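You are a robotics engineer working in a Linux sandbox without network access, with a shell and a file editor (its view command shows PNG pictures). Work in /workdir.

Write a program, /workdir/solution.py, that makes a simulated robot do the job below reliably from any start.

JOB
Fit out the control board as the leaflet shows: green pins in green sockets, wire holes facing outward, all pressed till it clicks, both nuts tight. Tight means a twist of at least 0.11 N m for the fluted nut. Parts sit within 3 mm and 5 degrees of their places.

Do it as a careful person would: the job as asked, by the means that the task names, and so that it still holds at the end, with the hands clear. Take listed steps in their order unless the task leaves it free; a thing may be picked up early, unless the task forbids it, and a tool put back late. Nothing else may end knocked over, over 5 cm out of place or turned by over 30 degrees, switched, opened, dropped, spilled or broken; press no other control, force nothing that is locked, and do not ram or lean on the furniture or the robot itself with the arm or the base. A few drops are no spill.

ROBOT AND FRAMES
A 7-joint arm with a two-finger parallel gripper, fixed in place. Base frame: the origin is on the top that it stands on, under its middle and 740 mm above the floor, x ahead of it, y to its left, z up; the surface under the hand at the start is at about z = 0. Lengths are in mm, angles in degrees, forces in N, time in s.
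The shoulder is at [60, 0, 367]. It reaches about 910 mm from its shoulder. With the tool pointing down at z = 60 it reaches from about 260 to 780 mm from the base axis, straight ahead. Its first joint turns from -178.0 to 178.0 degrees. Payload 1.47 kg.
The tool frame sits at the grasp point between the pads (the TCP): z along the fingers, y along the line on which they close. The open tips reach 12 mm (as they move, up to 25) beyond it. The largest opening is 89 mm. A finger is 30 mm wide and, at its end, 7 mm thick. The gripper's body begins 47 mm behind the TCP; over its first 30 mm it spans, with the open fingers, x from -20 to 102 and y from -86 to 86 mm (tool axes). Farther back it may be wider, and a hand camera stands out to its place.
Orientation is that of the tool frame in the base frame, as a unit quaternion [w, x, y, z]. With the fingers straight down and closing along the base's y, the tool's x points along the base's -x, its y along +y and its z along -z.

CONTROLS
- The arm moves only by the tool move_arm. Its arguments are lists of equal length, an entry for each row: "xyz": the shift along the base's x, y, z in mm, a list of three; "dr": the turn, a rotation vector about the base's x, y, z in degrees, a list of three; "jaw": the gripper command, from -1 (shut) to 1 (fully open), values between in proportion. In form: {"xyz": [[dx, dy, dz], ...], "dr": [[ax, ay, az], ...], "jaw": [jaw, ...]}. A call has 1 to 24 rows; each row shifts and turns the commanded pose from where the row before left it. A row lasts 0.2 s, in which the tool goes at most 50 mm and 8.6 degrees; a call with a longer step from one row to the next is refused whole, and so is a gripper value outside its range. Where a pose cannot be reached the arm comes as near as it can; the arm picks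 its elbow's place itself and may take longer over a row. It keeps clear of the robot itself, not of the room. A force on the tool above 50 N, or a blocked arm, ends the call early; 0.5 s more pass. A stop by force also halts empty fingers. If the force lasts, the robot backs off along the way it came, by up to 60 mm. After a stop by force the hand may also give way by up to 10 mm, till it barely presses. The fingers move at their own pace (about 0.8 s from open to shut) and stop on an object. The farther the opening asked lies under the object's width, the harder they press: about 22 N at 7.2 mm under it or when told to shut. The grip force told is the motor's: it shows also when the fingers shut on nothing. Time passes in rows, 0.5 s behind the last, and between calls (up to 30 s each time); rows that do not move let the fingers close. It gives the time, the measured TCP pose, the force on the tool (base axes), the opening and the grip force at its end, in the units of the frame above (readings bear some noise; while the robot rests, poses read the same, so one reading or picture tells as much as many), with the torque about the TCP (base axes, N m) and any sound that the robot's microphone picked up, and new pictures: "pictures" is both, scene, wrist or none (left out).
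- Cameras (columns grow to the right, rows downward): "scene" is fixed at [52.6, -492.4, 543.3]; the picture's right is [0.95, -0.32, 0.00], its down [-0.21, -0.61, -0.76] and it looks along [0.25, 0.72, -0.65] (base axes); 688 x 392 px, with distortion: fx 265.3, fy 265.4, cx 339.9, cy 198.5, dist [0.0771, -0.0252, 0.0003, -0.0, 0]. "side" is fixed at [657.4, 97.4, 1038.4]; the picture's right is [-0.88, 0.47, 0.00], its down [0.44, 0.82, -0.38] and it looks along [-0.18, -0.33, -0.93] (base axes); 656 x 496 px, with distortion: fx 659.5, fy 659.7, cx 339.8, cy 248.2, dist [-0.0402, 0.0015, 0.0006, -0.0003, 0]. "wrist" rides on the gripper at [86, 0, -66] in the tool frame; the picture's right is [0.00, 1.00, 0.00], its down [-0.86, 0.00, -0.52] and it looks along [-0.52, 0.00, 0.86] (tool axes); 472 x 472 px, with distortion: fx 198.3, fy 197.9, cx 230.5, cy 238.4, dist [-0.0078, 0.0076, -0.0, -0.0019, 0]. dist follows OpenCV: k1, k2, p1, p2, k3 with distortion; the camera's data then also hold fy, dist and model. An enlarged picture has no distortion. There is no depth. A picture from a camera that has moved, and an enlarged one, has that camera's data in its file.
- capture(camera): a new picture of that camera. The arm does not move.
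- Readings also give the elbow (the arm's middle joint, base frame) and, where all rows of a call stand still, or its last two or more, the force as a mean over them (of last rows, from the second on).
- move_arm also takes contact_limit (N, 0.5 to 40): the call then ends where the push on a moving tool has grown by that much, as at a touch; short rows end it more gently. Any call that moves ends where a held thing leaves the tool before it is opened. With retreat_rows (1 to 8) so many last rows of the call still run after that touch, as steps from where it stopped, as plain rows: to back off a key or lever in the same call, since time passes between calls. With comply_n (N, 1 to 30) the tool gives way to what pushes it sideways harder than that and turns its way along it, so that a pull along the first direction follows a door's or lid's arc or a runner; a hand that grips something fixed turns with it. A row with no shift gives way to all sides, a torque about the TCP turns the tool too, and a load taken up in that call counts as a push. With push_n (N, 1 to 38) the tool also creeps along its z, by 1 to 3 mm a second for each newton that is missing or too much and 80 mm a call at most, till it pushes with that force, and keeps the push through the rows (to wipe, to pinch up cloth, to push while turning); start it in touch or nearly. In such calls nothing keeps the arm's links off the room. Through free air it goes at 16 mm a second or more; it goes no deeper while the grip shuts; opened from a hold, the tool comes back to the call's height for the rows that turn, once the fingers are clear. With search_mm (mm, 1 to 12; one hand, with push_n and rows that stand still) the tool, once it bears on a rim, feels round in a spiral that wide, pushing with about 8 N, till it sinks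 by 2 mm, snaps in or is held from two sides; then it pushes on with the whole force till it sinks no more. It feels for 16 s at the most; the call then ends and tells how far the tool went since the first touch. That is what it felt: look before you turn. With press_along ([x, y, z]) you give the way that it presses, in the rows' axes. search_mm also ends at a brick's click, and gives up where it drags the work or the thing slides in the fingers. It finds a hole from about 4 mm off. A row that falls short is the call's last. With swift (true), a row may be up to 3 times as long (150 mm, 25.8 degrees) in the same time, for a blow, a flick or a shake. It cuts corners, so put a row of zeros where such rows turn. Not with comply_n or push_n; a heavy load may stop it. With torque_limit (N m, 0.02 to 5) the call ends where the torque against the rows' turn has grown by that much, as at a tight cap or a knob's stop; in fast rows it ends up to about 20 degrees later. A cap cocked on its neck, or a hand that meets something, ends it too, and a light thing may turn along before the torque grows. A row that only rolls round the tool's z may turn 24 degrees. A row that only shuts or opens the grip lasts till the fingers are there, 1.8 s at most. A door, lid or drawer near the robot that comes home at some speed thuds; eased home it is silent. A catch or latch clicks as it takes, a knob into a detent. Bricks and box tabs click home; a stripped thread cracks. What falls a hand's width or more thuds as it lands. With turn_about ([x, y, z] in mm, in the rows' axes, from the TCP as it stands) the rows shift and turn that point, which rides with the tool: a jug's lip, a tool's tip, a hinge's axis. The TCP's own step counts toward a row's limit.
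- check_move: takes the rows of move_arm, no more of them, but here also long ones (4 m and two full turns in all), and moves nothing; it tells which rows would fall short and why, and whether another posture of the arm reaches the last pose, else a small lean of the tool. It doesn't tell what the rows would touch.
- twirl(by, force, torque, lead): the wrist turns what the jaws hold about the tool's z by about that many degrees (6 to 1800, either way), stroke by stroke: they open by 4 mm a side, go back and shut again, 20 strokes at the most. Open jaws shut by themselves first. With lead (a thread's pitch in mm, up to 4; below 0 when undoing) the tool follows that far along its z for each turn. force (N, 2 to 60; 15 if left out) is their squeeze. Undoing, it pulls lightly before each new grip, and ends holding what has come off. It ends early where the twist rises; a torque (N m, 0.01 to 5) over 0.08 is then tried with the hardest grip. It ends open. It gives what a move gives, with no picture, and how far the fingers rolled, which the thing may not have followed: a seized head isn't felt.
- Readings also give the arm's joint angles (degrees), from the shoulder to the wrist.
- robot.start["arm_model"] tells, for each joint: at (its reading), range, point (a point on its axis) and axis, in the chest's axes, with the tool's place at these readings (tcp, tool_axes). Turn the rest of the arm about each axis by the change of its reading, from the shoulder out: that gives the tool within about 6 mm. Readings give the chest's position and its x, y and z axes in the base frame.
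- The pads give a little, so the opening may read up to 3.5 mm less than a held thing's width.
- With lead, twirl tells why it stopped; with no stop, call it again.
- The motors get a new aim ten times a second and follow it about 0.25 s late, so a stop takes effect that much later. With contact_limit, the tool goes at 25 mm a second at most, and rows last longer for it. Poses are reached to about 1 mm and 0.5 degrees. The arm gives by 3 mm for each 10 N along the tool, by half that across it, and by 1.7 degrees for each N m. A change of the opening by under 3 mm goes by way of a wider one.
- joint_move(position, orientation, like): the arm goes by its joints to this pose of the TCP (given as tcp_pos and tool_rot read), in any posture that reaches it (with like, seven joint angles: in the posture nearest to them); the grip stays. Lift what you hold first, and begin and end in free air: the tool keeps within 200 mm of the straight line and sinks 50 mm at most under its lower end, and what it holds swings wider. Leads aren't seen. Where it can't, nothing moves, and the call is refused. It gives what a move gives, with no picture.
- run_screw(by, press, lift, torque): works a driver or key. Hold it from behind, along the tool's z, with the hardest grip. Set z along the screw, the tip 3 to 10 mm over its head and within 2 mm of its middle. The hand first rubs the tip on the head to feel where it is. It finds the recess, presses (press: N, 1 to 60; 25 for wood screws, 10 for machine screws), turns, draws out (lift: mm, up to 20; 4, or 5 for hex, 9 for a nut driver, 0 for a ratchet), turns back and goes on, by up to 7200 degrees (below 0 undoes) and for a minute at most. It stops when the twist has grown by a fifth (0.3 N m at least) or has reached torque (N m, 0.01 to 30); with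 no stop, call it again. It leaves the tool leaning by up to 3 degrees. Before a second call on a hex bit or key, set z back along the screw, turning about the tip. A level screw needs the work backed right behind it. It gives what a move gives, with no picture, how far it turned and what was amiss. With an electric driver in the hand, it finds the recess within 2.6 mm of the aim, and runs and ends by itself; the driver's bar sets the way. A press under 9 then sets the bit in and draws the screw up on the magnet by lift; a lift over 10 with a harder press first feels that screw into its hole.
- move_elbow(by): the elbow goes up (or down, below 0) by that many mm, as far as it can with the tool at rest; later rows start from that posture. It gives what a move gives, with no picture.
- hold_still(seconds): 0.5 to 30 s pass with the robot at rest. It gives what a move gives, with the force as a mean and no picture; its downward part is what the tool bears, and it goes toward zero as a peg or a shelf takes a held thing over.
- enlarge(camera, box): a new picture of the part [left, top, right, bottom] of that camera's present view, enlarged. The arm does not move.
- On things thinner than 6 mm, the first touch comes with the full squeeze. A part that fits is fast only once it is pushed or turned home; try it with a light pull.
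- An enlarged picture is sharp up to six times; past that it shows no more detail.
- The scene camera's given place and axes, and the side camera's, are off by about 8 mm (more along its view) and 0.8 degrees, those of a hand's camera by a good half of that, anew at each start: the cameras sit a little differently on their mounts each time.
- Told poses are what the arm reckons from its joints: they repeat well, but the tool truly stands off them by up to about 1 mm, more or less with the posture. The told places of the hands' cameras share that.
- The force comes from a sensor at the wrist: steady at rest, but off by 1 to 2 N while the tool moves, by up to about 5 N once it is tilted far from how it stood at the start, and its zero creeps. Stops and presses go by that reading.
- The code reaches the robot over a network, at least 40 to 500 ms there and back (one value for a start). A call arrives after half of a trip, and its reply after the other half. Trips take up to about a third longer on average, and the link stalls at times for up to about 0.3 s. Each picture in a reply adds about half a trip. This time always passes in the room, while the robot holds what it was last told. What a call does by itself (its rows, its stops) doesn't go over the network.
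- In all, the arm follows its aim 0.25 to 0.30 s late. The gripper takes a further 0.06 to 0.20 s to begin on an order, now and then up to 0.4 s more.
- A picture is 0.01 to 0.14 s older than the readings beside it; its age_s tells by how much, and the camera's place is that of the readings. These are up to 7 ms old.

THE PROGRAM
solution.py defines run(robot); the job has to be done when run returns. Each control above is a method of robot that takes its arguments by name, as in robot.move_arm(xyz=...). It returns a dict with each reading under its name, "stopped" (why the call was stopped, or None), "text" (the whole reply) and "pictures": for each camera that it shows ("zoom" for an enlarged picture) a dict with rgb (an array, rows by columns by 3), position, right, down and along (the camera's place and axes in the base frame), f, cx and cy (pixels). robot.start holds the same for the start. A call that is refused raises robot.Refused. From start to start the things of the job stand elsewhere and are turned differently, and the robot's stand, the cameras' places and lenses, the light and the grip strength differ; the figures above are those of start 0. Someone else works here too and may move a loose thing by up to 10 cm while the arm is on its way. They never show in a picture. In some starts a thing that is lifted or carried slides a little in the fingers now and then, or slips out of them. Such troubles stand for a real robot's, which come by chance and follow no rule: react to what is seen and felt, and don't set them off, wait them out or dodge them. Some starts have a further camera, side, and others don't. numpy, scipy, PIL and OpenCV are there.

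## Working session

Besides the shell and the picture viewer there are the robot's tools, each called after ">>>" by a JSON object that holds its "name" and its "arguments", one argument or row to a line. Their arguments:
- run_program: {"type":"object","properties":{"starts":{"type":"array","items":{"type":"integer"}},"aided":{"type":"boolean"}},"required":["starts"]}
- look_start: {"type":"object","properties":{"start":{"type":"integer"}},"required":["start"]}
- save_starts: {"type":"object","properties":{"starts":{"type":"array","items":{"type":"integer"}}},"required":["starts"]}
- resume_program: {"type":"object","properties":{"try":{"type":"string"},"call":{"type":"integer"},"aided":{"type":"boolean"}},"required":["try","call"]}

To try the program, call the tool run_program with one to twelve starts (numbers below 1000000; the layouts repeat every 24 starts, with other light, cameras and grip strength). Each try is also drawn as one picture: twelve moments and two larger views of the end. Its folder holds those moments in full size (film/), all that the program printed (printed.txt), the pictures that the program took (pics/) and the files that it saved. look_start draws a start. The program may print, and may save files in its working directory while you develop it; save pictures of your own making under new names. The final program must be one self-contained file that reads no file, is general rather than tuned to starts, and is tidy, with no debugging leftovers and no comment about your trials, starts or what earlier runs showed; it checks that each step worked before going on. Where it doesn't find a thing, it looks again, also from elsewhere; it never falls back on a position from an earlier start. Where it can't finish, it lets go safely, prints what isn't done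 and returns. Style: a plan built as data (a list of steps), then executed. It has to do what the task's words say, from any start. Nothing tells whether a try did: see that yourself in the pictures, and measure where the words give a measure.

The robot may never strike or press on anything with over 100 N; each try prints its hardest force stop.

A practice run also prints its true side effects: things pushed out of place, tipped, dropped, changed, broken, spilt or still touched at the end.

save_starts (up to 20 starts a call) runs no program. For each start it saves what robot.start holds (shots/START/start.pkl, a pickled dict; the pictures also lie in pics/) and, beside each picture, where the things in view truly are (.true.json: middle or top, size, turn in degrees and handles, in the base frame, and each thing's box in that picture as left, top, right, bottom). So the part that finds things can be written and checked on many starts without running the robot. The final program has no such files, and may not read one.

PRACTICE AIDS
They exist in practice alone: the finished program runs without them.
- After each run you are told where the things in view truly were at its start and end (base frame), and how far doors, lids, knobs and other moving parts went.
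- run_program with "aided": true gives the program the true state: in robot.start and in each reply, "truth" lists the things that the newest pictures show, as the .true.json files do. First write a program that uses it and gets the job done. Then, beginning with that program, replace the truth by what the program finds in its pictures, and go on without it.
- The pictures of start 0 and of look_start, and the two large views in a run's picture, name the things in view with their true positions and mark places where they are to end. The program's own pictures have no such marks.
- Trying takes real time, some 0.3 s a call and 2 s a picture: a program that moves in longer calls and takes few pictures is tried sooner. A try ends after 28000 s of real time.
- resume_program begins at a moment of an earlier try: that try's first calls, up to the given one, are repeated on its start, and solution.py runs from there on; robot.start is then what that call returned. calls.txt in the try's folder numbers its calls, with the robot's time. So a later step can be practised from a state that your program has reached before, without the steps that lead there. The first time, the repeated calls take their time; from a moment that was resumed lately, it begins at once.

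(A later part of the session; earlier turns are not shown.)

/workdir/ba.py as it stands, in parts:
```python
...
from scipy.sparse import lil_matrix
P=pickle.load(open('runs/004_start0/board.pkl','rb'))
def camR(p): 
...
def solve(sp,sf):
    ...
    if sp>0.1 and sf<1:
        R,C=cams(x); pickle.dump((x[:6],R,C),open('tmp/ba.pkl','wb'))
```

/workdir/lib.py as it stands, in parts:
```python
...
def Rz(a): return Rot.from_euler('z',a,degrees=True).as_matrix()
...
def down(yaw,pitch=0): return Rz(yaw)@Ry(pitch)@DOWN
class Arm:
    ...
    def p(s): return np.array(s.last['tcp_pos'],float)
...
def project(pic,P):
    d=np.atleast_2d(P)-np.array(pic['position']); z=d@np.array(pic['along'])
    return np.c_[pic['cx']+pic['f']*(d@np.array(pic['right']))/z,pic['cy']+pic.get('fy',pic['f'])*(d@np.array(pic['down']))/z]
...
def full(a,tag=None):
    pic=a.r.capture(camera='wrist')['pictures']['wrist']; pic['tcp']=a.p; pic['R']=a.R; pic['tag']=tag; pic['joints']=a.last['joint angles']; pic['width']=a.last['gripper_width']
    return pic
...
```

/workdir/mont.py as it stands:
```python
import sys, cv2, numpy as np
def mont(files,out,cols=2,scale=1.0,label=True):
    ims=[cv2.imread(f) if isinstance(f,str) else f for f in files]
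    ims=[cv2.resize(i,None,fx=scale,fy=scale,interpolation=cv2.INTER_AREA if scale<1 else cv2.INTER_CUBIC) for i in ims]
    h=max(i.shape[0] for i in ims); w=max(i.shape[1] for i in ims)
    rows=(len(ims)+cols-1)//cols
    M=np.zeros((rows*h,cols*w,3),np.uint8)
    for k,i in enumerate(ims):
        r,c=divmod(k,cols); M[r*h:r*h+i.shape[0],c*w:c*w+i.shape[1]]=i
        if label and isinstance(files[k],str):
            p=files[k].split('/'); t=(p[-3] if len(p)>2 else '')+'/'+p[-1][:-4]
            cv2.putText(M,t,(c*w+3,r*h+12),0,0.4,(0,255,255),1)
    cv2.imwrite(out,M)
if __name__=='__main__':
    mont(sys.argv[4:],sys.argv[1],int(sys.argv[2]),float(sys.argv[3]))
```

>>> {"name": "run_program", "arguments": {
  "starts": [0]
}}

```text
start 0: the program ran to its end; ended at 47 s after 51 calls; force stops 0; side effects: none; picture: runs/007_start0/film.png
truly, at the start (base frame, mm): control board middle [455.0, -267.0, 31.0], turned 176.0 degrees; tall spacer middle [569.0, -123.0, 16.0], turned 70.0 degrees; tall spacer middle [766.0, -412.0, 16.0], turned -148.0 degrees; fan bracket middle [285.0, -295.0, 7.0], turned -92.0 degrees; axis driver middle [648.0, -263.0, 11.0], turned 144.0 degrees; axis driver middle [646.0, -83.0, 11.0], turned 150.0 degrees; axis driver middle [710.0, -171.0, 11.0], turned 11.0 degrees; extruder driver middle [649.0, -199.0, 11.0], turned -46.0 degrees; extruder driver middle [329.0, -57.0, 11.0], turned -19.0 degrees; radio module middle [593.0, -348.0, 7.0], turned 104.0 degrees; terminal block middle [112.0, -177.0, 12.0], turned -62.0 degrees; terminal block middle [482.0, -72.0, 12.0], turned 101.0 degrees; terminal block middle [292.0, -45.0, 12.0], turned -133.0 degrees; flat fuse middle [217.0, -253.0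, 3.0], turned -57.0 degrees; flat fuse middle [410.0, -84.0, 3.0], turned -171.0 degrees; fluted nut middle [126.0, -321.0, 6.0], turned -53.0 degrees
truly, at the end (base frame, mm): control board middle [455.0, -267.0, 31.0], turned 176.0 degrees; tall spacer middle [569.0, -123.0, 16.0], turned 70.0 degrees; tall spacer middle [766.0, -412.0, 16.0], turned -148.0 degrees; fan bracket middle [285.0, -295.0, 7.0], turned -92.0 degrees; axis driver middle [648.0, -263.0, 11.0], turned 144.0 degrees; axis driver middle [646.0, -83.0, 11.0], turned 150.0 degrees; axis driver middle [710.0, -171.0, 11.0], turned 11.0 degrees; extruder driver middle [649.0, -199.0, 11.0], turned -46.0 degrees; extruder driver middle [329.0, -57.0, 11.0], turned -19.0 degrees; radio module middle [593.0, -348.0, 7.0], turned 104.0 degrees; terminal block middle [112.0, -177.0, 12.0], turned -62.0 degrees; terminal block middle [482.0, -72.0, 12.0], turned 101.0 degrees; terminal block middle [292.0, -45.0, 12.0], turned -133.0 degrees; flat fuse middle [217.0, -253.0, 3.0], turned -57.0 degrees; flat fuse middle [410.0, -84.0, 3.0], turned -171.0 degrees; fluted nut middle [126.0, -321.0, 6.0], turned -53.0 degrees
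4.2
 [0, 0, -2] (0, 0, 0) err [-0.1  0.1  0.1] [-0.1  0.2  0. ] 25.0
 [0, 0, -2] (0, 0, 0) err [-0.1  0.   0.1] [-0.1  0.2  0. ] 25.9
 [0, 0, -2] (0, 0, 0) err [0.2 0.  0. ] [-0.1  0.2  0. ] 26.7
 [0, 0, -5] (0, 0, 0) err [-0.1  0.1 -0.2] [-0.1  0.3  0. ] 28.4
 [0, 0, -5] (0, 0, 0) err [ 0.4 -0.1  0.4] [-0.1  0.2  0. ] 30.1
 [0, 0, -5] (0, 0, 0) err [0.  0.  0.6] [-0.1  0.2  0. ] 31.7
 [0, 0, 5] (0, 0, 0) err [ 0.3 -0.3  0.3] [-0.1  0.2  0. ] 33.4
 [0, 0, 5] (0, 0, 0) err [ 0.3 -0.1  0.1] [-0.1  0.2  0. ] 35.0
 [0, 0, 5] (0, 0, 0) err [ 0.2 -0.1 -0.1] [-0.1  0.2  0. ] 36.7
 [0, 0, 0] [0, 0, 0.4] err [ 0.3 -0.2 -0.1] [-0.1  0.2  0.1] 37.5
 [0, 0, 0] [0, 0, 0.4] err [ 0.3 -0.2 -0.1] [-0.1  0.2  0.2] 38.4
 [0, 0, 0] [0, 0, 0.4] err [ 0.3 -0.2 -0.1] [-0.1  0.2 -0.2] 39.2
 [0, 0, 0] [0, 0.4, 0] err [ 0.3 -0.2 -0.1] [-0.1 -0.2 -0.2] 40.1
 [0, 0, 0] [0, 0.4, 0] err [ 0.4 -0.2 -0.2] [ 0.1 -0.1 -0.2] 40.9
 [0, 0, 0] [0, 0.4, 0] err [ 0.5 -0.2 -0.2] [ 0.2  0.1 -0.2] 41.8
 [20, 0, 0] (0, 0, 0) err [ 0.3  0.3 -0.4] [ 0.3  0.1 -0.3] 42.7
 [-20, 0, 0] (0, 0, 0) err [0.6 0.1 0.5] [ 0.2 -0.1 -0.2] 43.5
 [20, 0, 0] (0, 0, 0) err [-0.2  0.3  0.4] [ 0.3  0.1 -0.3] 44.4
 [-20, 0, 0] (0, 0, 0) err [-0.2  0.2 -0.3] [ 0.3 -0.1 -0.2] 45.2
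 [20, 0, 0] (0, 0, 0) err [-0.2  0.2 -0.4] [ 0.3  0.1 -0.3] 46.1
 [-20, 0, 0] (0, 0, 0) err [ 0.2 -0.2 -0.1] [ 0.2 -0.1 -0.2] 46.9
{'stopped': None, 'text': 'would fall short: row 1 (row 1: the arm is stretched; short by 111.0 mm and 6.0 degrees; no clear posture reaches the last pose from here)', 'would fall short': 'row 1 (row 1: the arm is stretched; short by 111.0 mm and 6.0 degrees; no clear posture reaches the last pose from here)', 'pictures': {}}
{'stopped': None, 'text': 'every row is in reach', 'every row is in reach': '', 'pictures': {}}
{'stopped': None, 'text': 'every row is in reach', 'every row is in reach': '', 'pictures': {}}
{'stopped': None, 'text': "would fall short: row 1 (row 1: the arm would meet the robot's body; short by 24.0 mm and 10.0 degrees; no clear posture reaches the last pose from here; it does with the tool turned by [-10.0, 28.0, 0.0] degrees about the base axes)", 'would fall short': "row 1 (row 1: the arm would meet the robot's body; short by 24.0 mm and 10.0 degrees; no clear posture reaches the last pose from here; it does with the tool turned by [-10.0, 28.0, 0.0] degrees about the base axes)", 'pictures': {}}
{'stopped': None, 'text': 'every row is in reach', 'every row is in reach': '', 'pictures': {}}
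```

```bash
cd /workdir; cat runs/007_start0/printed.txt | head -42
```

```text
jm t 3.1 p [420.2, -120.0, 200.2] q [0.002, 1.0, -0.001, 0.001] F [0.3, 0.3, 0.3] M [-0.04, 0.05, 0.01] w 89.0 0.1 j [-16.0, -5.0, -2.3, 145.9, -0.5, 38.9, -17.9] None 
 [30, 0, -100] (0, 0, 0) err [ 0.3 -0.1  0.2] [-0.1  0.3 -0.1] 4.3
 [0, 0, 0] (0, 0, 0) err [-0.2  0.2 -0.1] [-0.1  0.2  0. ] 5.2
 [0, 0, 0] (0, 0, 0) err [-0.1  0.2 -0.1] [-0.1  0.2  0. ] 6.0
 [0.3, 0, 0] (0, 0, 0) err [ 0.4 -0.1  0. ] [-0.1  0.2  0. ] 6.9
 [0.3, 0, 0] (0, 0, 0) err [ 0.1 -0.1  0. ] [-0.1  0.2  0. ] 7.7
 [0.3, 0, 0] (0, 0, 0) err [-0.2 -0.1  0.1] [-0.1  0.2  0. ] 8.6
 [0.3, 0, 0] (0, 0, 0) err [-0.5 -0.1  0.1] [-0.1  0.2  0. ] 9.5
 [0.3, 0, 0] (0, 0, 0) err [ 0.1 -0.3 -0.2] [-0.1  0.2  0. ] 10.3
 [0.3, 0, 0] (0, 0, 0) err [-0.2 -0.2 -0.2] [-0.1  0.2  0. ] 11.2
 [-0.3, 0, 0] (0, 0, 0) err [ 0.1 -0.2 -0.2] [-0.1  0.2  0. ] 12.0
 [-0.3, 0, 0] (0, 0, 0) err [ 0.4 -0.2 -0.2] [-0.1  0.2  0. ] 12.9
 [-0.3, 0, 0] (0, 0, 0) err [-0.4  0.2 -0.4] [-0.1  0.2  0. ] 13.7
 [-0.3, 0, 0] (0, 0, 0) err [ 0.   0.2 -0.3] [-0.1  0.2  0. ] 14.6
 [-0.3, 0, 0] (0, 0, 0) err [ 0.3  0.2 -0.4] [-0.1  0.2  0. ] 15.4
 [-0.3, 0, 0] (0, 0, 0) err [ 0.6  0.2 -0.3] [-0.1  0.2  0. ] 16.3
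 [0, 0.5, 0] (0, 0, 0) err [-0.5 -0.2 -0.3] [-0.1  0.2  0. ] 17.3
 [0, 0.5, 0] (0, 0, 0) err [ 0.   0.3 -0.5] [-0.1  0.2  0. ] 18.1
 [0, 0.5, 0] (0, 0, 0) err [-0.1 -0.3 -0.5] [-0.1  0.2  0. ] 19.0
 [0, 0.5, 0] (0, 0, 0) err [ 0.3  0.5 -0.3] [-0.1  0.2  0. ] 19.9
 [0, -0.5, 0] (0, 0, 0) err [-0.2 -0.2 -0.2] [-0.1  0.2 -0.1] 20.7
 [0, -0.5, 0] (0, 0, 0) err [-0.2  0.4 -0.2] [-0.1  0.2  0. ] 21.6
 [0, -0.5, 0] (0, 0, 0) err [-0.2  0.9 -0.2] [-0.1  0.2  0. ] 22.5
 [0, -0.5, 0] (0, 0, 0) err [-0.7  0.  -0.4] [-0.1  0.2 -0.1] 23.3
 [0, 0, -2] (0, 0, 0) err [-0.3  0.2  0.1] [-0.1  0.3  0. ] 24.2
 [0, 0, -2] (0, 0, 0) err [-0.1  0.1  0.1] [-0.1  0.2  0. ] 25.0
 [0, 0, -2] (0, 0, 0) err [-0.1  0.   0.1] [-0.1  0.2  0. ] 25.9
 [0, 0, -2] (0, 0, 0) err [0.2 0.  0. ] [-0.1  0.2  0. ] 26.7
 [0, 0, -5] (0, 0, 0) err [-0.1  0.1 -0.2] [-0.1  0.3  0. ] 28.4
 [0, 0, -5] (0, 0, 0) err [ 0.4 -0.1  0.4] [-0.1  0.2  0. ] 30.1
 [0, 0, -5] (0, 0, 0) err [0.  0.  0.6] [-0.1  0.2  0. ] 31.7
 [0, 0, 5] (0, 0, 0) err [ 0.3 -0.3  0.3] [-0.1  0.2  0. ] 33.4
 [0, 0, 5] (0, 0, 0) err [ 0.3 -0.1  0.1] [-0.1  0.2  0. ] 35.0
 [0, 0, 5] (0, 0, 0) err [ 0.2 -0.1 -0.1] [-0.1  0.2  0. ] 36.7
 [0, 0, 0] [0, 0, 0.4] err [ 0.3 -0.2 -0.1] [-0.1  0.2  0.1] 37.5
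 [0, 0, 0] [0, 0, 0.4] err [ 0.3 -0.2 -0.1] [-0.1  0.2  0.2] 38.4
 [0, 0, 0] [0, 0, 0.4] err [ 0.3 -0.2 -0.1] [-0.1  0.2 -0.2] 39.2
 [0, 0, 0] [0, 0.4, 0] err [ 0.3 -0.2 -0.1] [-0.1 -0.2 -0.2] 40.1
 [0, 0, 0] [0, 0.4, 0] err [ 0.4 -0.2 -0.2] [ 0.1 -0.1 -0.2] 40.9
 [0, 0, 0] [0, 0.4, 0] err [ 0.5 -0.2 -0.2] [ 0.2  0.1 -0.2] 41.8
 [20, 0, 0] (0, 0, 0) err [ 0.3  0.3 -0.4] [ 0.3  0.1 -0.3] 42.7
 [-20, 0, 0] (0, 0, 0) err [0.6 0.1 0.5] [ 0.2 -0.1 -0.2] 43.5
```

```bash
cd /workdir
cat > ortho.py <<'EOF'
import pickle,cv2,numpy as np
from lib import *
d6,Rs,Cs=pickle.load(open('tmp/ba.pkl','rb'))
def camR(p):
    M=np.c_[p['right'],p['down'],p['along']]; u,s,v=np.linalg.svd(M); return u@v
def truecam(p):
    R=camR(p); return R@Rot.from_rotvec(d6[3:],degrees=True).as_matrix(), p['position']+R@d6[:3]
def ortho(p,R,C,org,ex,ey,xr,yr,S,grid=5):
    K=np.array([[p['f'],0,p['cx']],[0,p['f'],p['cy']],[0,0,1]])
    ex=np.array(ex);ey=np.array(ey)
    A=np.c_[ex/S,-ey/S,np.array(org)+ex*xr[0]+ey*yr[1]-C]
    im=cv2.warpPerspective(p['rgb'][:,:,::-1].copy(),K@R.T@A,(int((xr[1]-xr[0])*S),int((yr[1]-yr[0])*S)),flags=cv2.INTER_CUBIC|cv2.WARP_INVERSE_MAP)
    im=(255*(im/255.)**0.7).astype(np.uint8); o=im.copy()
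    for x in np.arange(np.ceil(xr[0]/grid)*grid,xr[1],grid):
        X=int(round((x-xr[0])*S)); cv2.line(o,(X,0),(X,9999),(0,255,255),1); cv2.putText(im,'%d'%x,(X+1,10),0,0.35,(0,0,255))
    for y in np.arange(np.ceil(yr[0]/grid)*grid,yr[1],grid):
        Y=int(round((yr[1]-y)*S)); cv2.line(o,(0,Y),(9999,Y),(0,255,255),1); cv2.putText(im,'%d'%y,(0,Y-1),0,0.35,(0,0,255))
    return cv2.addWeighted(im,0.8,o,0.2,0)
if __name__=='__main__':
    P=pickle.load(open('runs/004_start0/board.pkl','rb'))
    Q=Rz(176)
    a=ortho(P[7],Rs[7],Cs[7],[455,-267,16],Q[:,0],Q[:,1],(-105,105),(-95,30),7,10)
    b=ortho(P[7],Rs[7],Cs[7],[455,-267,36],Q[:,0],Q[:,1],(-105,105),(25,95),7,10)
    cv2.imwrite('tmp/a.png',np.vstack([b,a]))
EOF
python3 ortho.py
```

```text
(no output)
```

View /workdir/tmp/a.png

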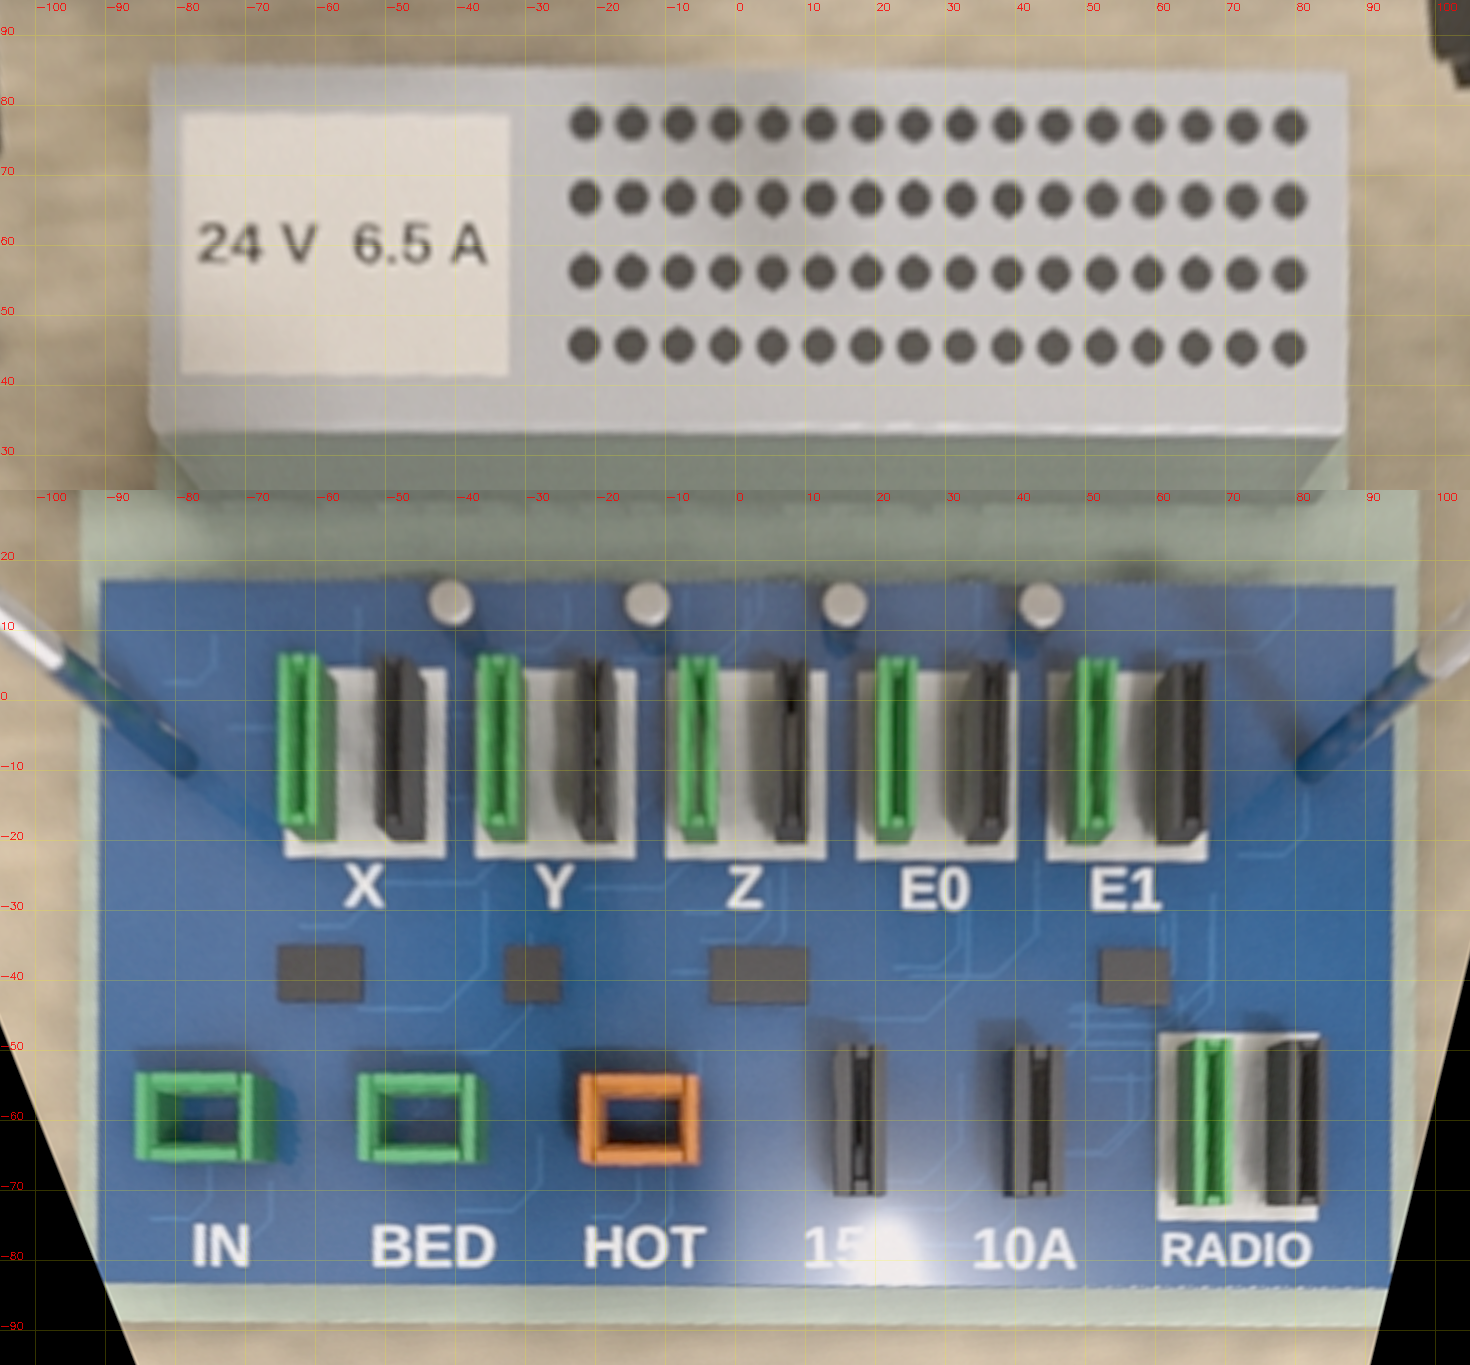

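```bash
mkdir -p /workdir/src; cd /workdir; cat > src/a_geom.py <<'EOF'
"""Fits out the control board as its leaflet shows, guided by the hand camera.

Lengths are in mm, angles in degrees. A pose is a 4 x 4 matrix in the base frame.
"""
from collections import namedtuple
from itertools import product

import cv2
import numpy as np
from numpy.linalg import inv, norm
from scipy.optimize import least_squares
from scipy.spatial import ConvexHull
from scipy.spatial.transform import Rotation

# ---------------------------------------------------------------- poses

UP = np.array([0.0, 0.0, 1.0])


def shift(x=0.0, y=0.0, z=0.0):
    pose = np.eye(4)
    pose[:3, 3] = x, y, z
    return pose


def turn(x=0.0, y=0.0, z=0.0):
    pose = np.eye(4)
    pose[:3, :3] = Rotation.from_rotvec([x, y, z], degrees=True).as_matrix()
    return pose


def motion(six):
    return shift(*six[:3]) @ turn(*six[3:])


def six_of(pose):
    return np.r_[pose[:3, 3], Rotation.from_matrix(pose[:3, :3]).as_rotvec(degrees=True)]


def apply(pose, points):
    return np.asarray(points, float) @ pose[:3, :3].T + pose[:3, 3]


def heading(vector):
    return np.degrees(np.arctan2(vector[1], vector[0]))


def angle_between(a, b):
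    return np.degrees(np.arccos(np.clip(a @ b / norm(a) / norm(b), -1, 1)))


def wrap(angle, period=360.0):
    return (angle + period / 2) % period - period / 2


# ---------------------------------------------------------------- shapes

EOF
cat > src/b_shape.py <<'EOF'
class Solid:
    """A convex piece of one colour, less an optional convex bore."""

    def __init__(self, colour, points, bore=None):
        self.colour, self.points, self.bore = COLOUR_NAMES.index(colour), np.array(points, float), bore
        self.planes = np.unique(ConvexHull(self.points).equations.round(5) + 0.0, axis=0)
        on = (np.abs(self.points @ self.planes[:, :3].T + self.planes[:, 3]) < 2e-3).astype(int)
        self.edges = np.argwhere(np.triu(on @ on.T >= 2, 1))

    def span(self, origin, rays):
        """Depths at which the rays enter and leave, and the faces' normals there."""
        slope = rays @ self.planes[:, :3].T + 1e-12
        depth = -(self.planes[:, :3] @ origin + self.planes[:, 3]) / slope
        enter, leave = np.where(slope < 0, depth, -np.inf), np.where(slope > 0, depth, np.inf)
        return enter.max(1), leave.min(1), self.planes[enter.argmax(1), :3], self.planes[leave.argmin(1), :3]

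    def hit(self, origin, rays):
        near, far, normal, _ = self.span(origin, rays)
        if self.bore:
            start, end, _, wall = self.bore.span(origin, rays)
            hollow = (start <= near + 0.05) & (near < end) & (start < end)
            near, normal = np.where(hollow, end + 0.02, near), np.where(hollow[:, None], -wall, normal)
        return np.where((near < far) & (near > 0), near, np.inf), normal


class Body:
    """A rigid thing made of solids."""

    def __init__(self, solids):
        self.solids = solids
        pieces = solids + [s.bore for s in solids if s.bore]
        self.ends = np.concatenate([s.points[s.edges] for s in pieces])
        self.points = np.concatenate([s.points for s in solids])
        self.low, self.high = self.points.min(0), self.points.max(0)
        self.middle = (self.low + self.high) / 2
        self.radius = norm(self.points - self.middle, axis=1).max()
        self.centres = np.array([s.points.mean(0) for s in solids])
        self.radii = np.array([norm(s.points - c, axis=1).max() for s, c in zip(solids, self.centres)])


def box(colour, x, y, width, length, bottom, top, bevel=0.0, bore=None):
    half = np.array([width, length, top - bottom]) / 2
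    insets = bevel * (1 - np.eye(3)) if bevel else np.zeros((1, 3))
    corners = [sign * (half - inset) for sign in product((-1, 1), repeat=3) for inset in insets]
    return Solid(colour, np.array(corners) + [x, y, (bottom + top) / 2], bore)


def disc(colour, x, y, diameter, bottom, top, sides=20, bore=None):
    around = np.linspace(0, 2 * np.pi, sides, endpoint=False)
    radius = diameter / (1 + np.cos(np.pi / sides))
    return Solid(colour, [(x + radius * np.cos(a), y + radius * np.sin(a), z) for z in (bottom, top) for a in around], bore)


def slab(colour, width, length, corner, bottom, top, bore=None):
    """A centred plate with rounded corners."""
    arc = np.radians([0, 30, 60, 90])
    outline = np.c_[width / 2 - corner * (1 - np.cos(arc)), length / 2 - corner * (1 - np.sin(arc))]
    return Solid(colour, [(sx * x, sy * y, z) for sx, sy, z in product((-1, 1), (-1, 1), (bottom, top)) for x, y in outline], bore)


EOF
cat > src/d_vision.py <<'EOF'
# ---------------------------------------------------------------- pictures

class View:
    """A picture with its pinhole camera; colours are relative to the bench top."""

    def __init__(self, picture, camera, bench):
        self.camera, self.f, self.centre = camera, picture["f"], np.array([picture["cx"], picture["cy"]])
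        self.image = cv2.GaussianBlur(picture["rgb"].astype(np.float32), (0, 0), 0.7) / bench.astype(np.float32) + 0.05
        self.size = np.array(self.image.shape[1::-1])

    def project(self, points):
        local = apply(inv(self.camera), points)
        return self.f * local[..., :2] / np.maximum(local[..., 2:], 1.0) + self.centre

    def rays(self, pixels):
        return np.c_[(pixels - self.centre) / self.f, np.ones(len(pixels))] @ self.camera[:3, :3].T

    def on_level(self, pixels, height):
        rays = self.rays(pixels)
        return self.camera[:3, 3] + rays * (height - self.camera[2, 3]) / np.minimum(rays[:, 2:], -1e-3)

    def depth(self, points):
        return apply(inv(self.camera), points)[..., 2]

    def shows(self, pixels, margin=2):
        return ((pixels >= margin) & (pixels <= self.size - 1 - margin)).all(-1)

    def sample(self, pixels):
        pixels = pixels.astype(np.float32)
        return cv2.remap(self.image, pixels[..., 0], pixels[..., 1], cv2.INTER_LINEAR, borderMode=cv2.BORDER_REPLICATE)


def cast(scene, view, pixels):
    """Depth, colour, normal and index of what a scene of (body, pose) shows at the pixels."""
    count = len(pixels)
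    depth, colour, normal, index = np.full(count, np.inf), np.zeros(count, int), np.tile(UP, (count, 1)), np.full(count, -1)
    world = view.rays(pixels)
    for k, (body, pose) in enumerate(scene):
        origin, rays = apply(inv(pose), view.camera[:3, 3]), world @ pose[:3, :3]
        offsets = body.centres - origin
        near = (offsets @ rays.T / norm(rays, axis=1)) ** 2 > ((offsets ** 2).sum(1) - body.radii ** 2)[:, None]
        for solid, mask in zip(body.solids, near):
            which = np.flatnonzero(mask)
            if len(which):
                reach, facing = solid.hit(origin, rays[which])
                front = reach < depth[which]
                which = which[front]
                depth[which], colour[which], index[which] = reach[front], solid.colour, k
                normal[which] = facing[front] @ pose[:3, :3].T
    return depth, colour, normal, index


Edges = namedtuple("Edges", "segment part points pixels normals contrast")
SHADE_BLIND = np.eye(3) - 0.6 / 3


def visible_edges(body, pose, others, view, step=4.0):
    """Points along the body's visible edges, and the change of colour expected across each."""
    ends = view.project(apply(pose, body.ends))
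    along = ends[:, 1] - ends[:, 0]
    length = norm(along, axis=1)
    counts = np.where(length > 1.5, np.clip(np.round(length / step), 1, 200), 0).astype(int)
    segment = np.repeat(np.arange(len(counts)), counts)
    part = (np.arange(len(segment)) - (np.cumsum(counts) - counts)[segment] + 0.5) / counts[segment]
    points = body.ends[segment, 0] + part[:, None] * (body.ends[segment, 1] - body.ends[segment, 0])
    pixels = view.project(apply(pose, points))
    normals = along[segment] @ [[0, 1], [-1, 0]] / length[segment, None]
    edges = [a[view.shows(pixels, 4)] for a in (segment, part, points, pixels, normals)]
    points, pixels, normals = edges[2:]
    probes = np.concatenate([pixels + k * normals for k in (0, -0.4, 0.4, -2.0, 2.0)])
    depth, colour, facing, _ = [a.reshape(5, len(pixels), *a.shape[1:]) for a in cast([(body, pose)] + others, view, probes)]
    bent = (facing[1] * facing[2]).sum(1) < 0.5
    keep = (depth[0] > view.depth(apply(pose, points)) - 0.3) & ((colour[1] != colour[2]) | bent)
    keep &= (colour[3] == colour[1]) & (colour[4] == colour[2])
    keep &= ((facing[3] * facing[1]).sum(1) > 0.5) & ((facing[4] * facing[2]).sum(1) > 0.5) | (colour[1] != colour[2])
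    contrast = (COLOUR_MEANS[colour[2]] - COLOUR_MEANS[colour[1]]) @ SHADE_BLIND
    return Edges(*[a[keep] for a in edges], contrast[keep])


def edge_response(view, edges, reach):
    """How much each place on the edges' normals looks like the expected edge."""
    offsets = np.arange(-reach - 3, reach + 4)
    line = edges.pixels[:, None] + offsets[:, None] * edges.normals[:, None]
    tangent = (edges.normals @ [[0, 1], [-1, 0]])[:, None]
    profile = sum(view.sample(line + k * tangent) for k in (-1.2, 0, 1.2)) / 3
    change = (profile[:, 4:-2] - profile[:, 2:-4]) / ((profile[:, 6:] + profile[:, :-6] + profile[:, 3:-3]) / 3) @ SHADE_BLIND
    size = norm(edges.contrast, axis=1)
    aligned = (change * edges.contrast[:, None]).sum(2) / np.maximum(size, 1e-6)[:, None]
    return np.maximum(np.where(size[:, None] > 0.25, aligned, 0.7 * norm(change, axis=2)), 0)


def edge_peaks(response, expected, spread):
    """The offset and the weight of the best peak near the expected offset on each line."""
    reach = response.shape[1] // 2
    left, mid, right = response[:, :-2], response[:, 1:-1], response[:, 2:]
    place = np.arange(1 - reach, reach) + 0.5 * (left - right) / np.minimum(left - 2 * mid + right, -1e-6)
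    strength = np.where((mid >= left) & (mid > right), mid ** 2 / (mid ** 2 + 0.07 ** 2), 0)
    best = (strength * np.sqrt(mid) * np.exp(-0.5 * ((place - expected[:, None]) / spread) ** 2)).argmax(1)
    rows = np.arange(len(best))
    return np.clip(place[rows, best], -reach, reach), strength[rows, best]


Fit = namedtuple("Fit", "pose quality information")


def fit_pose(body, pose, view, leeway, others=(), reaches=(12, 6, 4), axes=None, step=4.0):
    """Moves a body till its edges lie on the picture's.

    leeway: how far it may shift along and turn about the given axes (the base's if left out).
    """
    frame = np.eye(4)
    frame[:3, :3] = np.eye(3) if axes is None else axes[:3, :3]
    frame[:3, 3] = apply(pose, body.middle)
    local, moved, prior = inv(frame) @ pose, np.zeros(6), np.diag(np.array(leeway, float) ** -2)
    for reach in reaches:
        pose = frame @ motion(moved) @ local
        edges = visible_edges(body, pose, list(others), view, step)
        if len(edges.points) < 12:
            return Fit(pose, 0.0, np.zeros((6, 6)))
        response = edge_response(view, edges, reach)
        nudged = [view.project(apply(frame @ motion(moved + 0.01 * unit) @ local, edges.points)) for unit in np.eye(6)]
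        slope = np.stack([((p - edges.pixels) * edges.normals).sum(1) / 0.01 for p in nudged], 1)
        change = np.zeros(6)
        for spread in np.geomspace(reach, max(1.5, reach / 4), 6):
            found, strength = edge_peaks(response, slope @ change, spread)
            weight = strength / (1 + (2.5 * (found - slope @ change) / spread) ** 2) ** 2
            information = 0.15 * (slope.T * weight) @ slope
            change = np.linalg.solve(information + prior, 0.15 * (slope.T * weight) @ found - prior @ moved)
        moved = moved + change
    tolerance = max(1.0, 0.22 * view.f / view.depth(frame[:3, 3]))
    quality = np.mean(strength * np.exp(-0.5 * ((found - slope @ change) / tolerance) ** 2))
    return Fit(frame @ motion(moved) @ local, quality, information)


EOF
cat > dev.py <<'EOF'
import pickle,numpy as np,cv2
np.set_printoptions(suppress=True,linewidth=160,precision=2)
from mont import mont
def load(*names,g=None):
    g={} if g is None else g
    for n in names: exec(compile(open(f'/workdir/src/{n}.py').read(),n,'exec'),g)
    return g
def told(p):
    M=np.c_[p['right'],p['down'],p['along']]; u,s,v=np.linalg.svd(M); T=np.eye(4); T[:3,:3]=u@v; T[:3,3]=p['position']; return T
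def overlay(g,view,rgb,scene,which=None,S=2,crop=None):
    im=cv2.resize((255*(rgb[:,:,::-1]/255.)**0.75).astype(np.uint8),None,fx=S,fy=S,interpolation=cv2.INTER_CUBIC)
    for k in (range(len(scene)) if which is None else which):
        b,p=scene[k]
        e=g['visible_edges'](b,p,[s for i,s in enumerate(scene) if i!=k],view,step=3)
        for u,c in zip(e.pixels,e.contrast):
            cv2.circle(im,tuple(np.round((u+0.5)*S-0.5).astype(int)),0 if S<2 else 1,(0,255,255) if np.abs(c).sum()>0 else (255,255,0),-1)
    if crop:
        b,p=scene[0]; u=view.project(g['apply'](p,b.points))*S; c=(u.min(0)+u.max(0))/2; h=(u.max(0)-u.min(0)).max()*0.6
        im=cv2.warpAffine(im,np.array([[2*h/crop,0,c[0]-h],[0,2*h/crop,c[1]-h]]),(crop,crop),flags=cv2.INTER_LINEAR|cv2.WARP_INVERSE_MAP)
    return im
EOF
cat > pm.py <<'EOF'
# parametric models for dimension fitting
from dev import *
g=load('a_geom')
COL=dict(bench=(150,131,104),black=(35,35,37),green=(52,135,66),red=(150,28,22),purple=(60,35,105),orange=(190,90,35),blue=(30,100,185),pcb=(38,72,130),white=(185,180,175),metal=(140,138,140),yellow=(170,130,50),lime=(85,120,45),mint=(140,150,130))
g['COLOUR_NAMES']=list(COL); BENCH=np.array(COL['bench'],float)
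g['COLOUR_MEANS']=np.log(np.array(list(COL.values()))/BENCH+0.05)
load('b_shape','d_vision',g=g)
globals().update({k:v for k,v in g.items() if not k.startswith('__')})
from types import SimpleNamespace as NS
def board(p):
    s=[slab('mint',p.bw,p.bl,5,0,p.bz), box('pcb',0,p.py,p.pw,p.pl,p.pz-1.6,p.pz), box('mint',0,p.sy,p.sw,p.sl,p.bz,p.sz-0.5),box('white',0,p.sy,p.sw,p.sl,p.sz-0.5,p.sz)]
    for x,y in [(p.dx+p.dp*k,p.dy) for k in range(-2,3)]+[(p.rx,p.ry)]:
        s.append(box('white',x,y,p.ww,p.wl,p.pz,p.pz+0.02))
        for c,sx in (('green',-1),('black',1)):
            s.append(box(c,x+sx*p.row,y,p.hw,p.hl,p.pz,p.hz,bore=box(c,x+sx*p.row,y,p.hbw,p.hbl,p.pz,p.hz)))
    for c,x in (('green',p.t0),('green',p.t1),('orange',p.t2)):
        s.append(box(c,x,p.ty,p.tw,p.tl,p.pz,p.tz,bore=box(c,x,p.ty,p.tbw,p.tbl,p.pz,p.tz-0.01)))
    for x in (p.f0,p.f1): s.append(box('black',x,p.fy,p.fw,p.fl,p.pz,p.fz))
    for x,w in ((p.c0,p.cw0),(p.c1,p.cw1),(p.c2,p.cw2),(p.c3,p.cw3)): s.append(box('black',x,p.cy,w,p.cl,p.pz,p.cz))
    for k in (-1.5,-.5,.5,1.5): s.append(disc('white',p.kp*k,p.ky,p.kd,p.kz-0.5,p.kz,12))
    for k in (-1,1): s.append(disc('metal',k*p.ux,p.uy,p.ud,p.uz-10,p.uz,12))
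    for i in range(16):
        for j in range(4): s.append(disc('black',p.ox+i*p.op,p.oy+j*p.oq,p.od,p.sz,p.sz+0.02,10))
    return Body(s)
B0=dict(bw=200,bl=180,bz=6,py=-33,pw=184,pl=100,pz=16.5,sy=59,sw=170,sl=52,sz=36.5,dx=0,dp=27,dy=-9,rx=70,ry=-60.5,ww=23,wl=27,row=6.4,hw=5.4,hl=23,hz=24,hbw=1.8,hbl=20,t0=-75,t1=-45,t2=-15,ty=-60.5,tw=16,tl=12,tz=24,tbw=11,tbl=7,f0=15,f1=39,fy=-60.5,fw=7,fl=21,fz=24,c0=-60,c1=-30,c2=2,c3=55,cw0=12,cw1=8,cw2=14,cw3=10,cy=-39,cl=8,cz=18,kp=27,ky=9,kd=6,kz=24,ux=79,uy=-9,ud=5,uz=62,ox=-23,op=6.67,oy=45.5,oq=10.4,od=4.6)
def fitdims(make,P0,views,poses,fixed=(),sig=2.0,iters=(10,7,5,4,4),pose_sig=(3,3,3,3,3,3),view_sig=(0.25,0.25,0.25,0.03,0.03,0.03),handeye=False,groups=None,others=None,verbose=True):
    """poses: one pose per group; groups[i]=pose index for view i"""
    P=dict(P0); names=[k for k in P if k not in fixed]; nv=len(views); groups=groups or [0]*nv; ng=len(poses)
    x=np.zeros(len(names)+6*ng+6*nv+6); n0=len(names); base=[v.camera.copy() for v in views]
    keys=[tuple(np.round(c[:3,3]/3)) for c in base]; same=[keys.index(k) for k in keys]
    sg=np.r_[[sig]*n0,np.tile(pose_sig,ng),np.tile(view_sig,nv),[5,5,5,1,1,1] if handeye else [1e-4]*6]
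    def state(x): return NS(**{**P,**{k:P[k]+x[i] for i,k in enumerate(names)}})
    def pose_of(x,i): k=groups[i]; return poses[k]@motion(x[n0+6*k:n0+6*k+6])
    def cam_of(x,i): j=same[i]; return base[i]@motion(x[-6:])@motion(x[n0+6*ng+6*j:n0+6*ng+6*j+6])
    def ends(b,ref): 
        ps=b.solids+[s.bore for s in b.solids if s.bore]; rs=ref.solids+[s.bore for s in ref.solids if s.bore]
        return np.concatenate([s.points[r.edges] for s,r in zip(ps,rs)])
    for reach in iters:
        body=make(state(x)); dE=[]
        for i in range(n0):
            y=x.copy(); y[i]+=0.003; dE.append((ends(make(state(y)),body)-body.ends)/0.003)
        J=[];Rr=[]
        for i,v in enumerate(views):
            v.camera=cam_of(x,i); T=pose_of(x,i); e=visible_edges(body,T,others[i] if others else [],v,4)
            if not len(e.points): continue
            Rr.append(edge_response(v,e,reach)); j=np.zeros((len(e.points),len(x)))
            f=lambda T,pts:((v.project(apply(T,pts))-e.pixels)*e.normals).sum(1)/0.01
            for k in range(n0):
                d=dE[k][e.segment]; j[:,k]=f(T,e.points+0.01*(d[:,0]+e.part[:,None]*(d[:,1]-d[:,0])))
            for k in range(6):
                y=x.copy(); c=n0+6*groups[i]+k; y[c]+=0.01; j[:,c]=f(pose_of(y,i),e.points)
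            for c in [n0+6*ng+6*same[i]+k for k in range(6)]+[len(x)-6+k for k in range(6)]:
                y=x.copy(); y[c]+=0.01; v.camera=cam_of(y,i); j[:,c]=f(T,e.points)
            v.camera=cam_of(x,i); J.append(j)
        J=np.vstack(J);Rr=np.vstack(Rr); ch=np.zeros(len(x))
        for spread in np.geomspace(reach,max(1.5,reach/4),6):
            fo,st=edge_peaks(Rr,J@ch,spread); w=0.15*st/(1+(2.5*(fo-J@ch)/spread)**2)**2
            H=(J.T*w)@J+np.diag(sg**-2.); ch=np.linalg.solve(H,(J.T*w)@fo-x*sg**-2.)
        x=x+ch
        q=np.mean(st*np.exp(-0.5*(fo-J@ch)**2))
    sd=np.sqrt(np.diag(np.linalg.inv(H)))
    for i,v in enumerate(views): v.camera=cam_of(x,i)
    if verbose: print('q',round(q,3),', '.join(f'{k}={P[k]+x[i]:.2f}'+(f'(~{sd[i]:.1f})' if sd[i]>0.15 else '') for i,k in enumerate(names)))
    if handeye: print('handeye',x[-6:],sd[-6:])
    return vars(state(x)),[poses[k]@motion(x[n0+6*k:n0+6*k+6]) for k in range(ng)],x[-6:]
EOF
cat > tmp/fb.py <<'EOF'
import sys; sys.path.insert(0,'/workdir')
from pm import *
import time
P=pickle.load(open('runs/004_start0/board.pkl','rb')); d6,_,_=pickle.load(open('tmp/ba.pkl','rb'))
V=[View(p,told(p)@motion(d6),BENCH) for p in P]
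T=shift(455,-267)@turn(z=176)@shift(1.5,0,0)
t=time.time()
D,(T,),h=fitdims(board,B0,V,[T],fixed=('dx','bw','dy','pz'),handeye=True,iters=(14,10,7,5,4,4),sig=1.5)
print(six_of(T),six_of(motion(d6)@motion(h)),time.time()-t)
pickle.dump((D,T,six_of(motion(d6)@motion(h))),open('tmp/board_fit.pkl','wb'))
b=board(NS(**D))
mont([overlay(g,V[i],P[i]['rgb'],[(b,T)],S=2) for i in (14,19,8,11)],'tmp/a.png',2,0.75)
EOF
python3 tmp/fb.py
```

```text
q 0.746 bl=178.34(~0.2), bz=7.45, py=-33.17, pw=184.38(~0.2), pl=100.23, sy=59.12, sw=169.98(~0.2), sl=51.51, sz=36.70, dp=27.15, rx=70.37, ry=-60.24, ww=22.71, wl=26.76, row=6.39, hw=4.97, hl=22.64, hz=25.01, hbw=2.77, hbl=20.57, t0=-74.43, t1=-44.31, t2=-14.11, ty=-60.26, tw=15.66, tl=11.66, tz=25.60, tbw=11.29, tbl=7.32, f0=15.12, f1=39.29, fy=-60.21, fw=4.95, fl=20.50, fz=25.34, c0=-60.31, c1=-30.17, c2=2.01, c3=55.33, cw0=12.05, cw1=7.98, cw2=14.02, cw3=9.88, cy=-39.14, cl=8.03, cz=17.75, kp=27.15, ky=11.09, kd=5.94, kz=22.35, ux=80.23(~0.2), uy=-9.10, ud=5.25(~0.2), uz=61.40(~0.4), ox=-23.18, op=6.67, oy=45.26, oq=10.45, od=4.75
handeye [-0.28  0.32  0.42  0.12  0.07  0.03] [0.17 0.23 0.32 0.03 0.06 0.09]
[ 453.62 -266.73   -0.19    0.03    0.15  175.74] [ 1.19  2.16  7.59 -0.03  0.29  0.25] 15.098344564437866
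```

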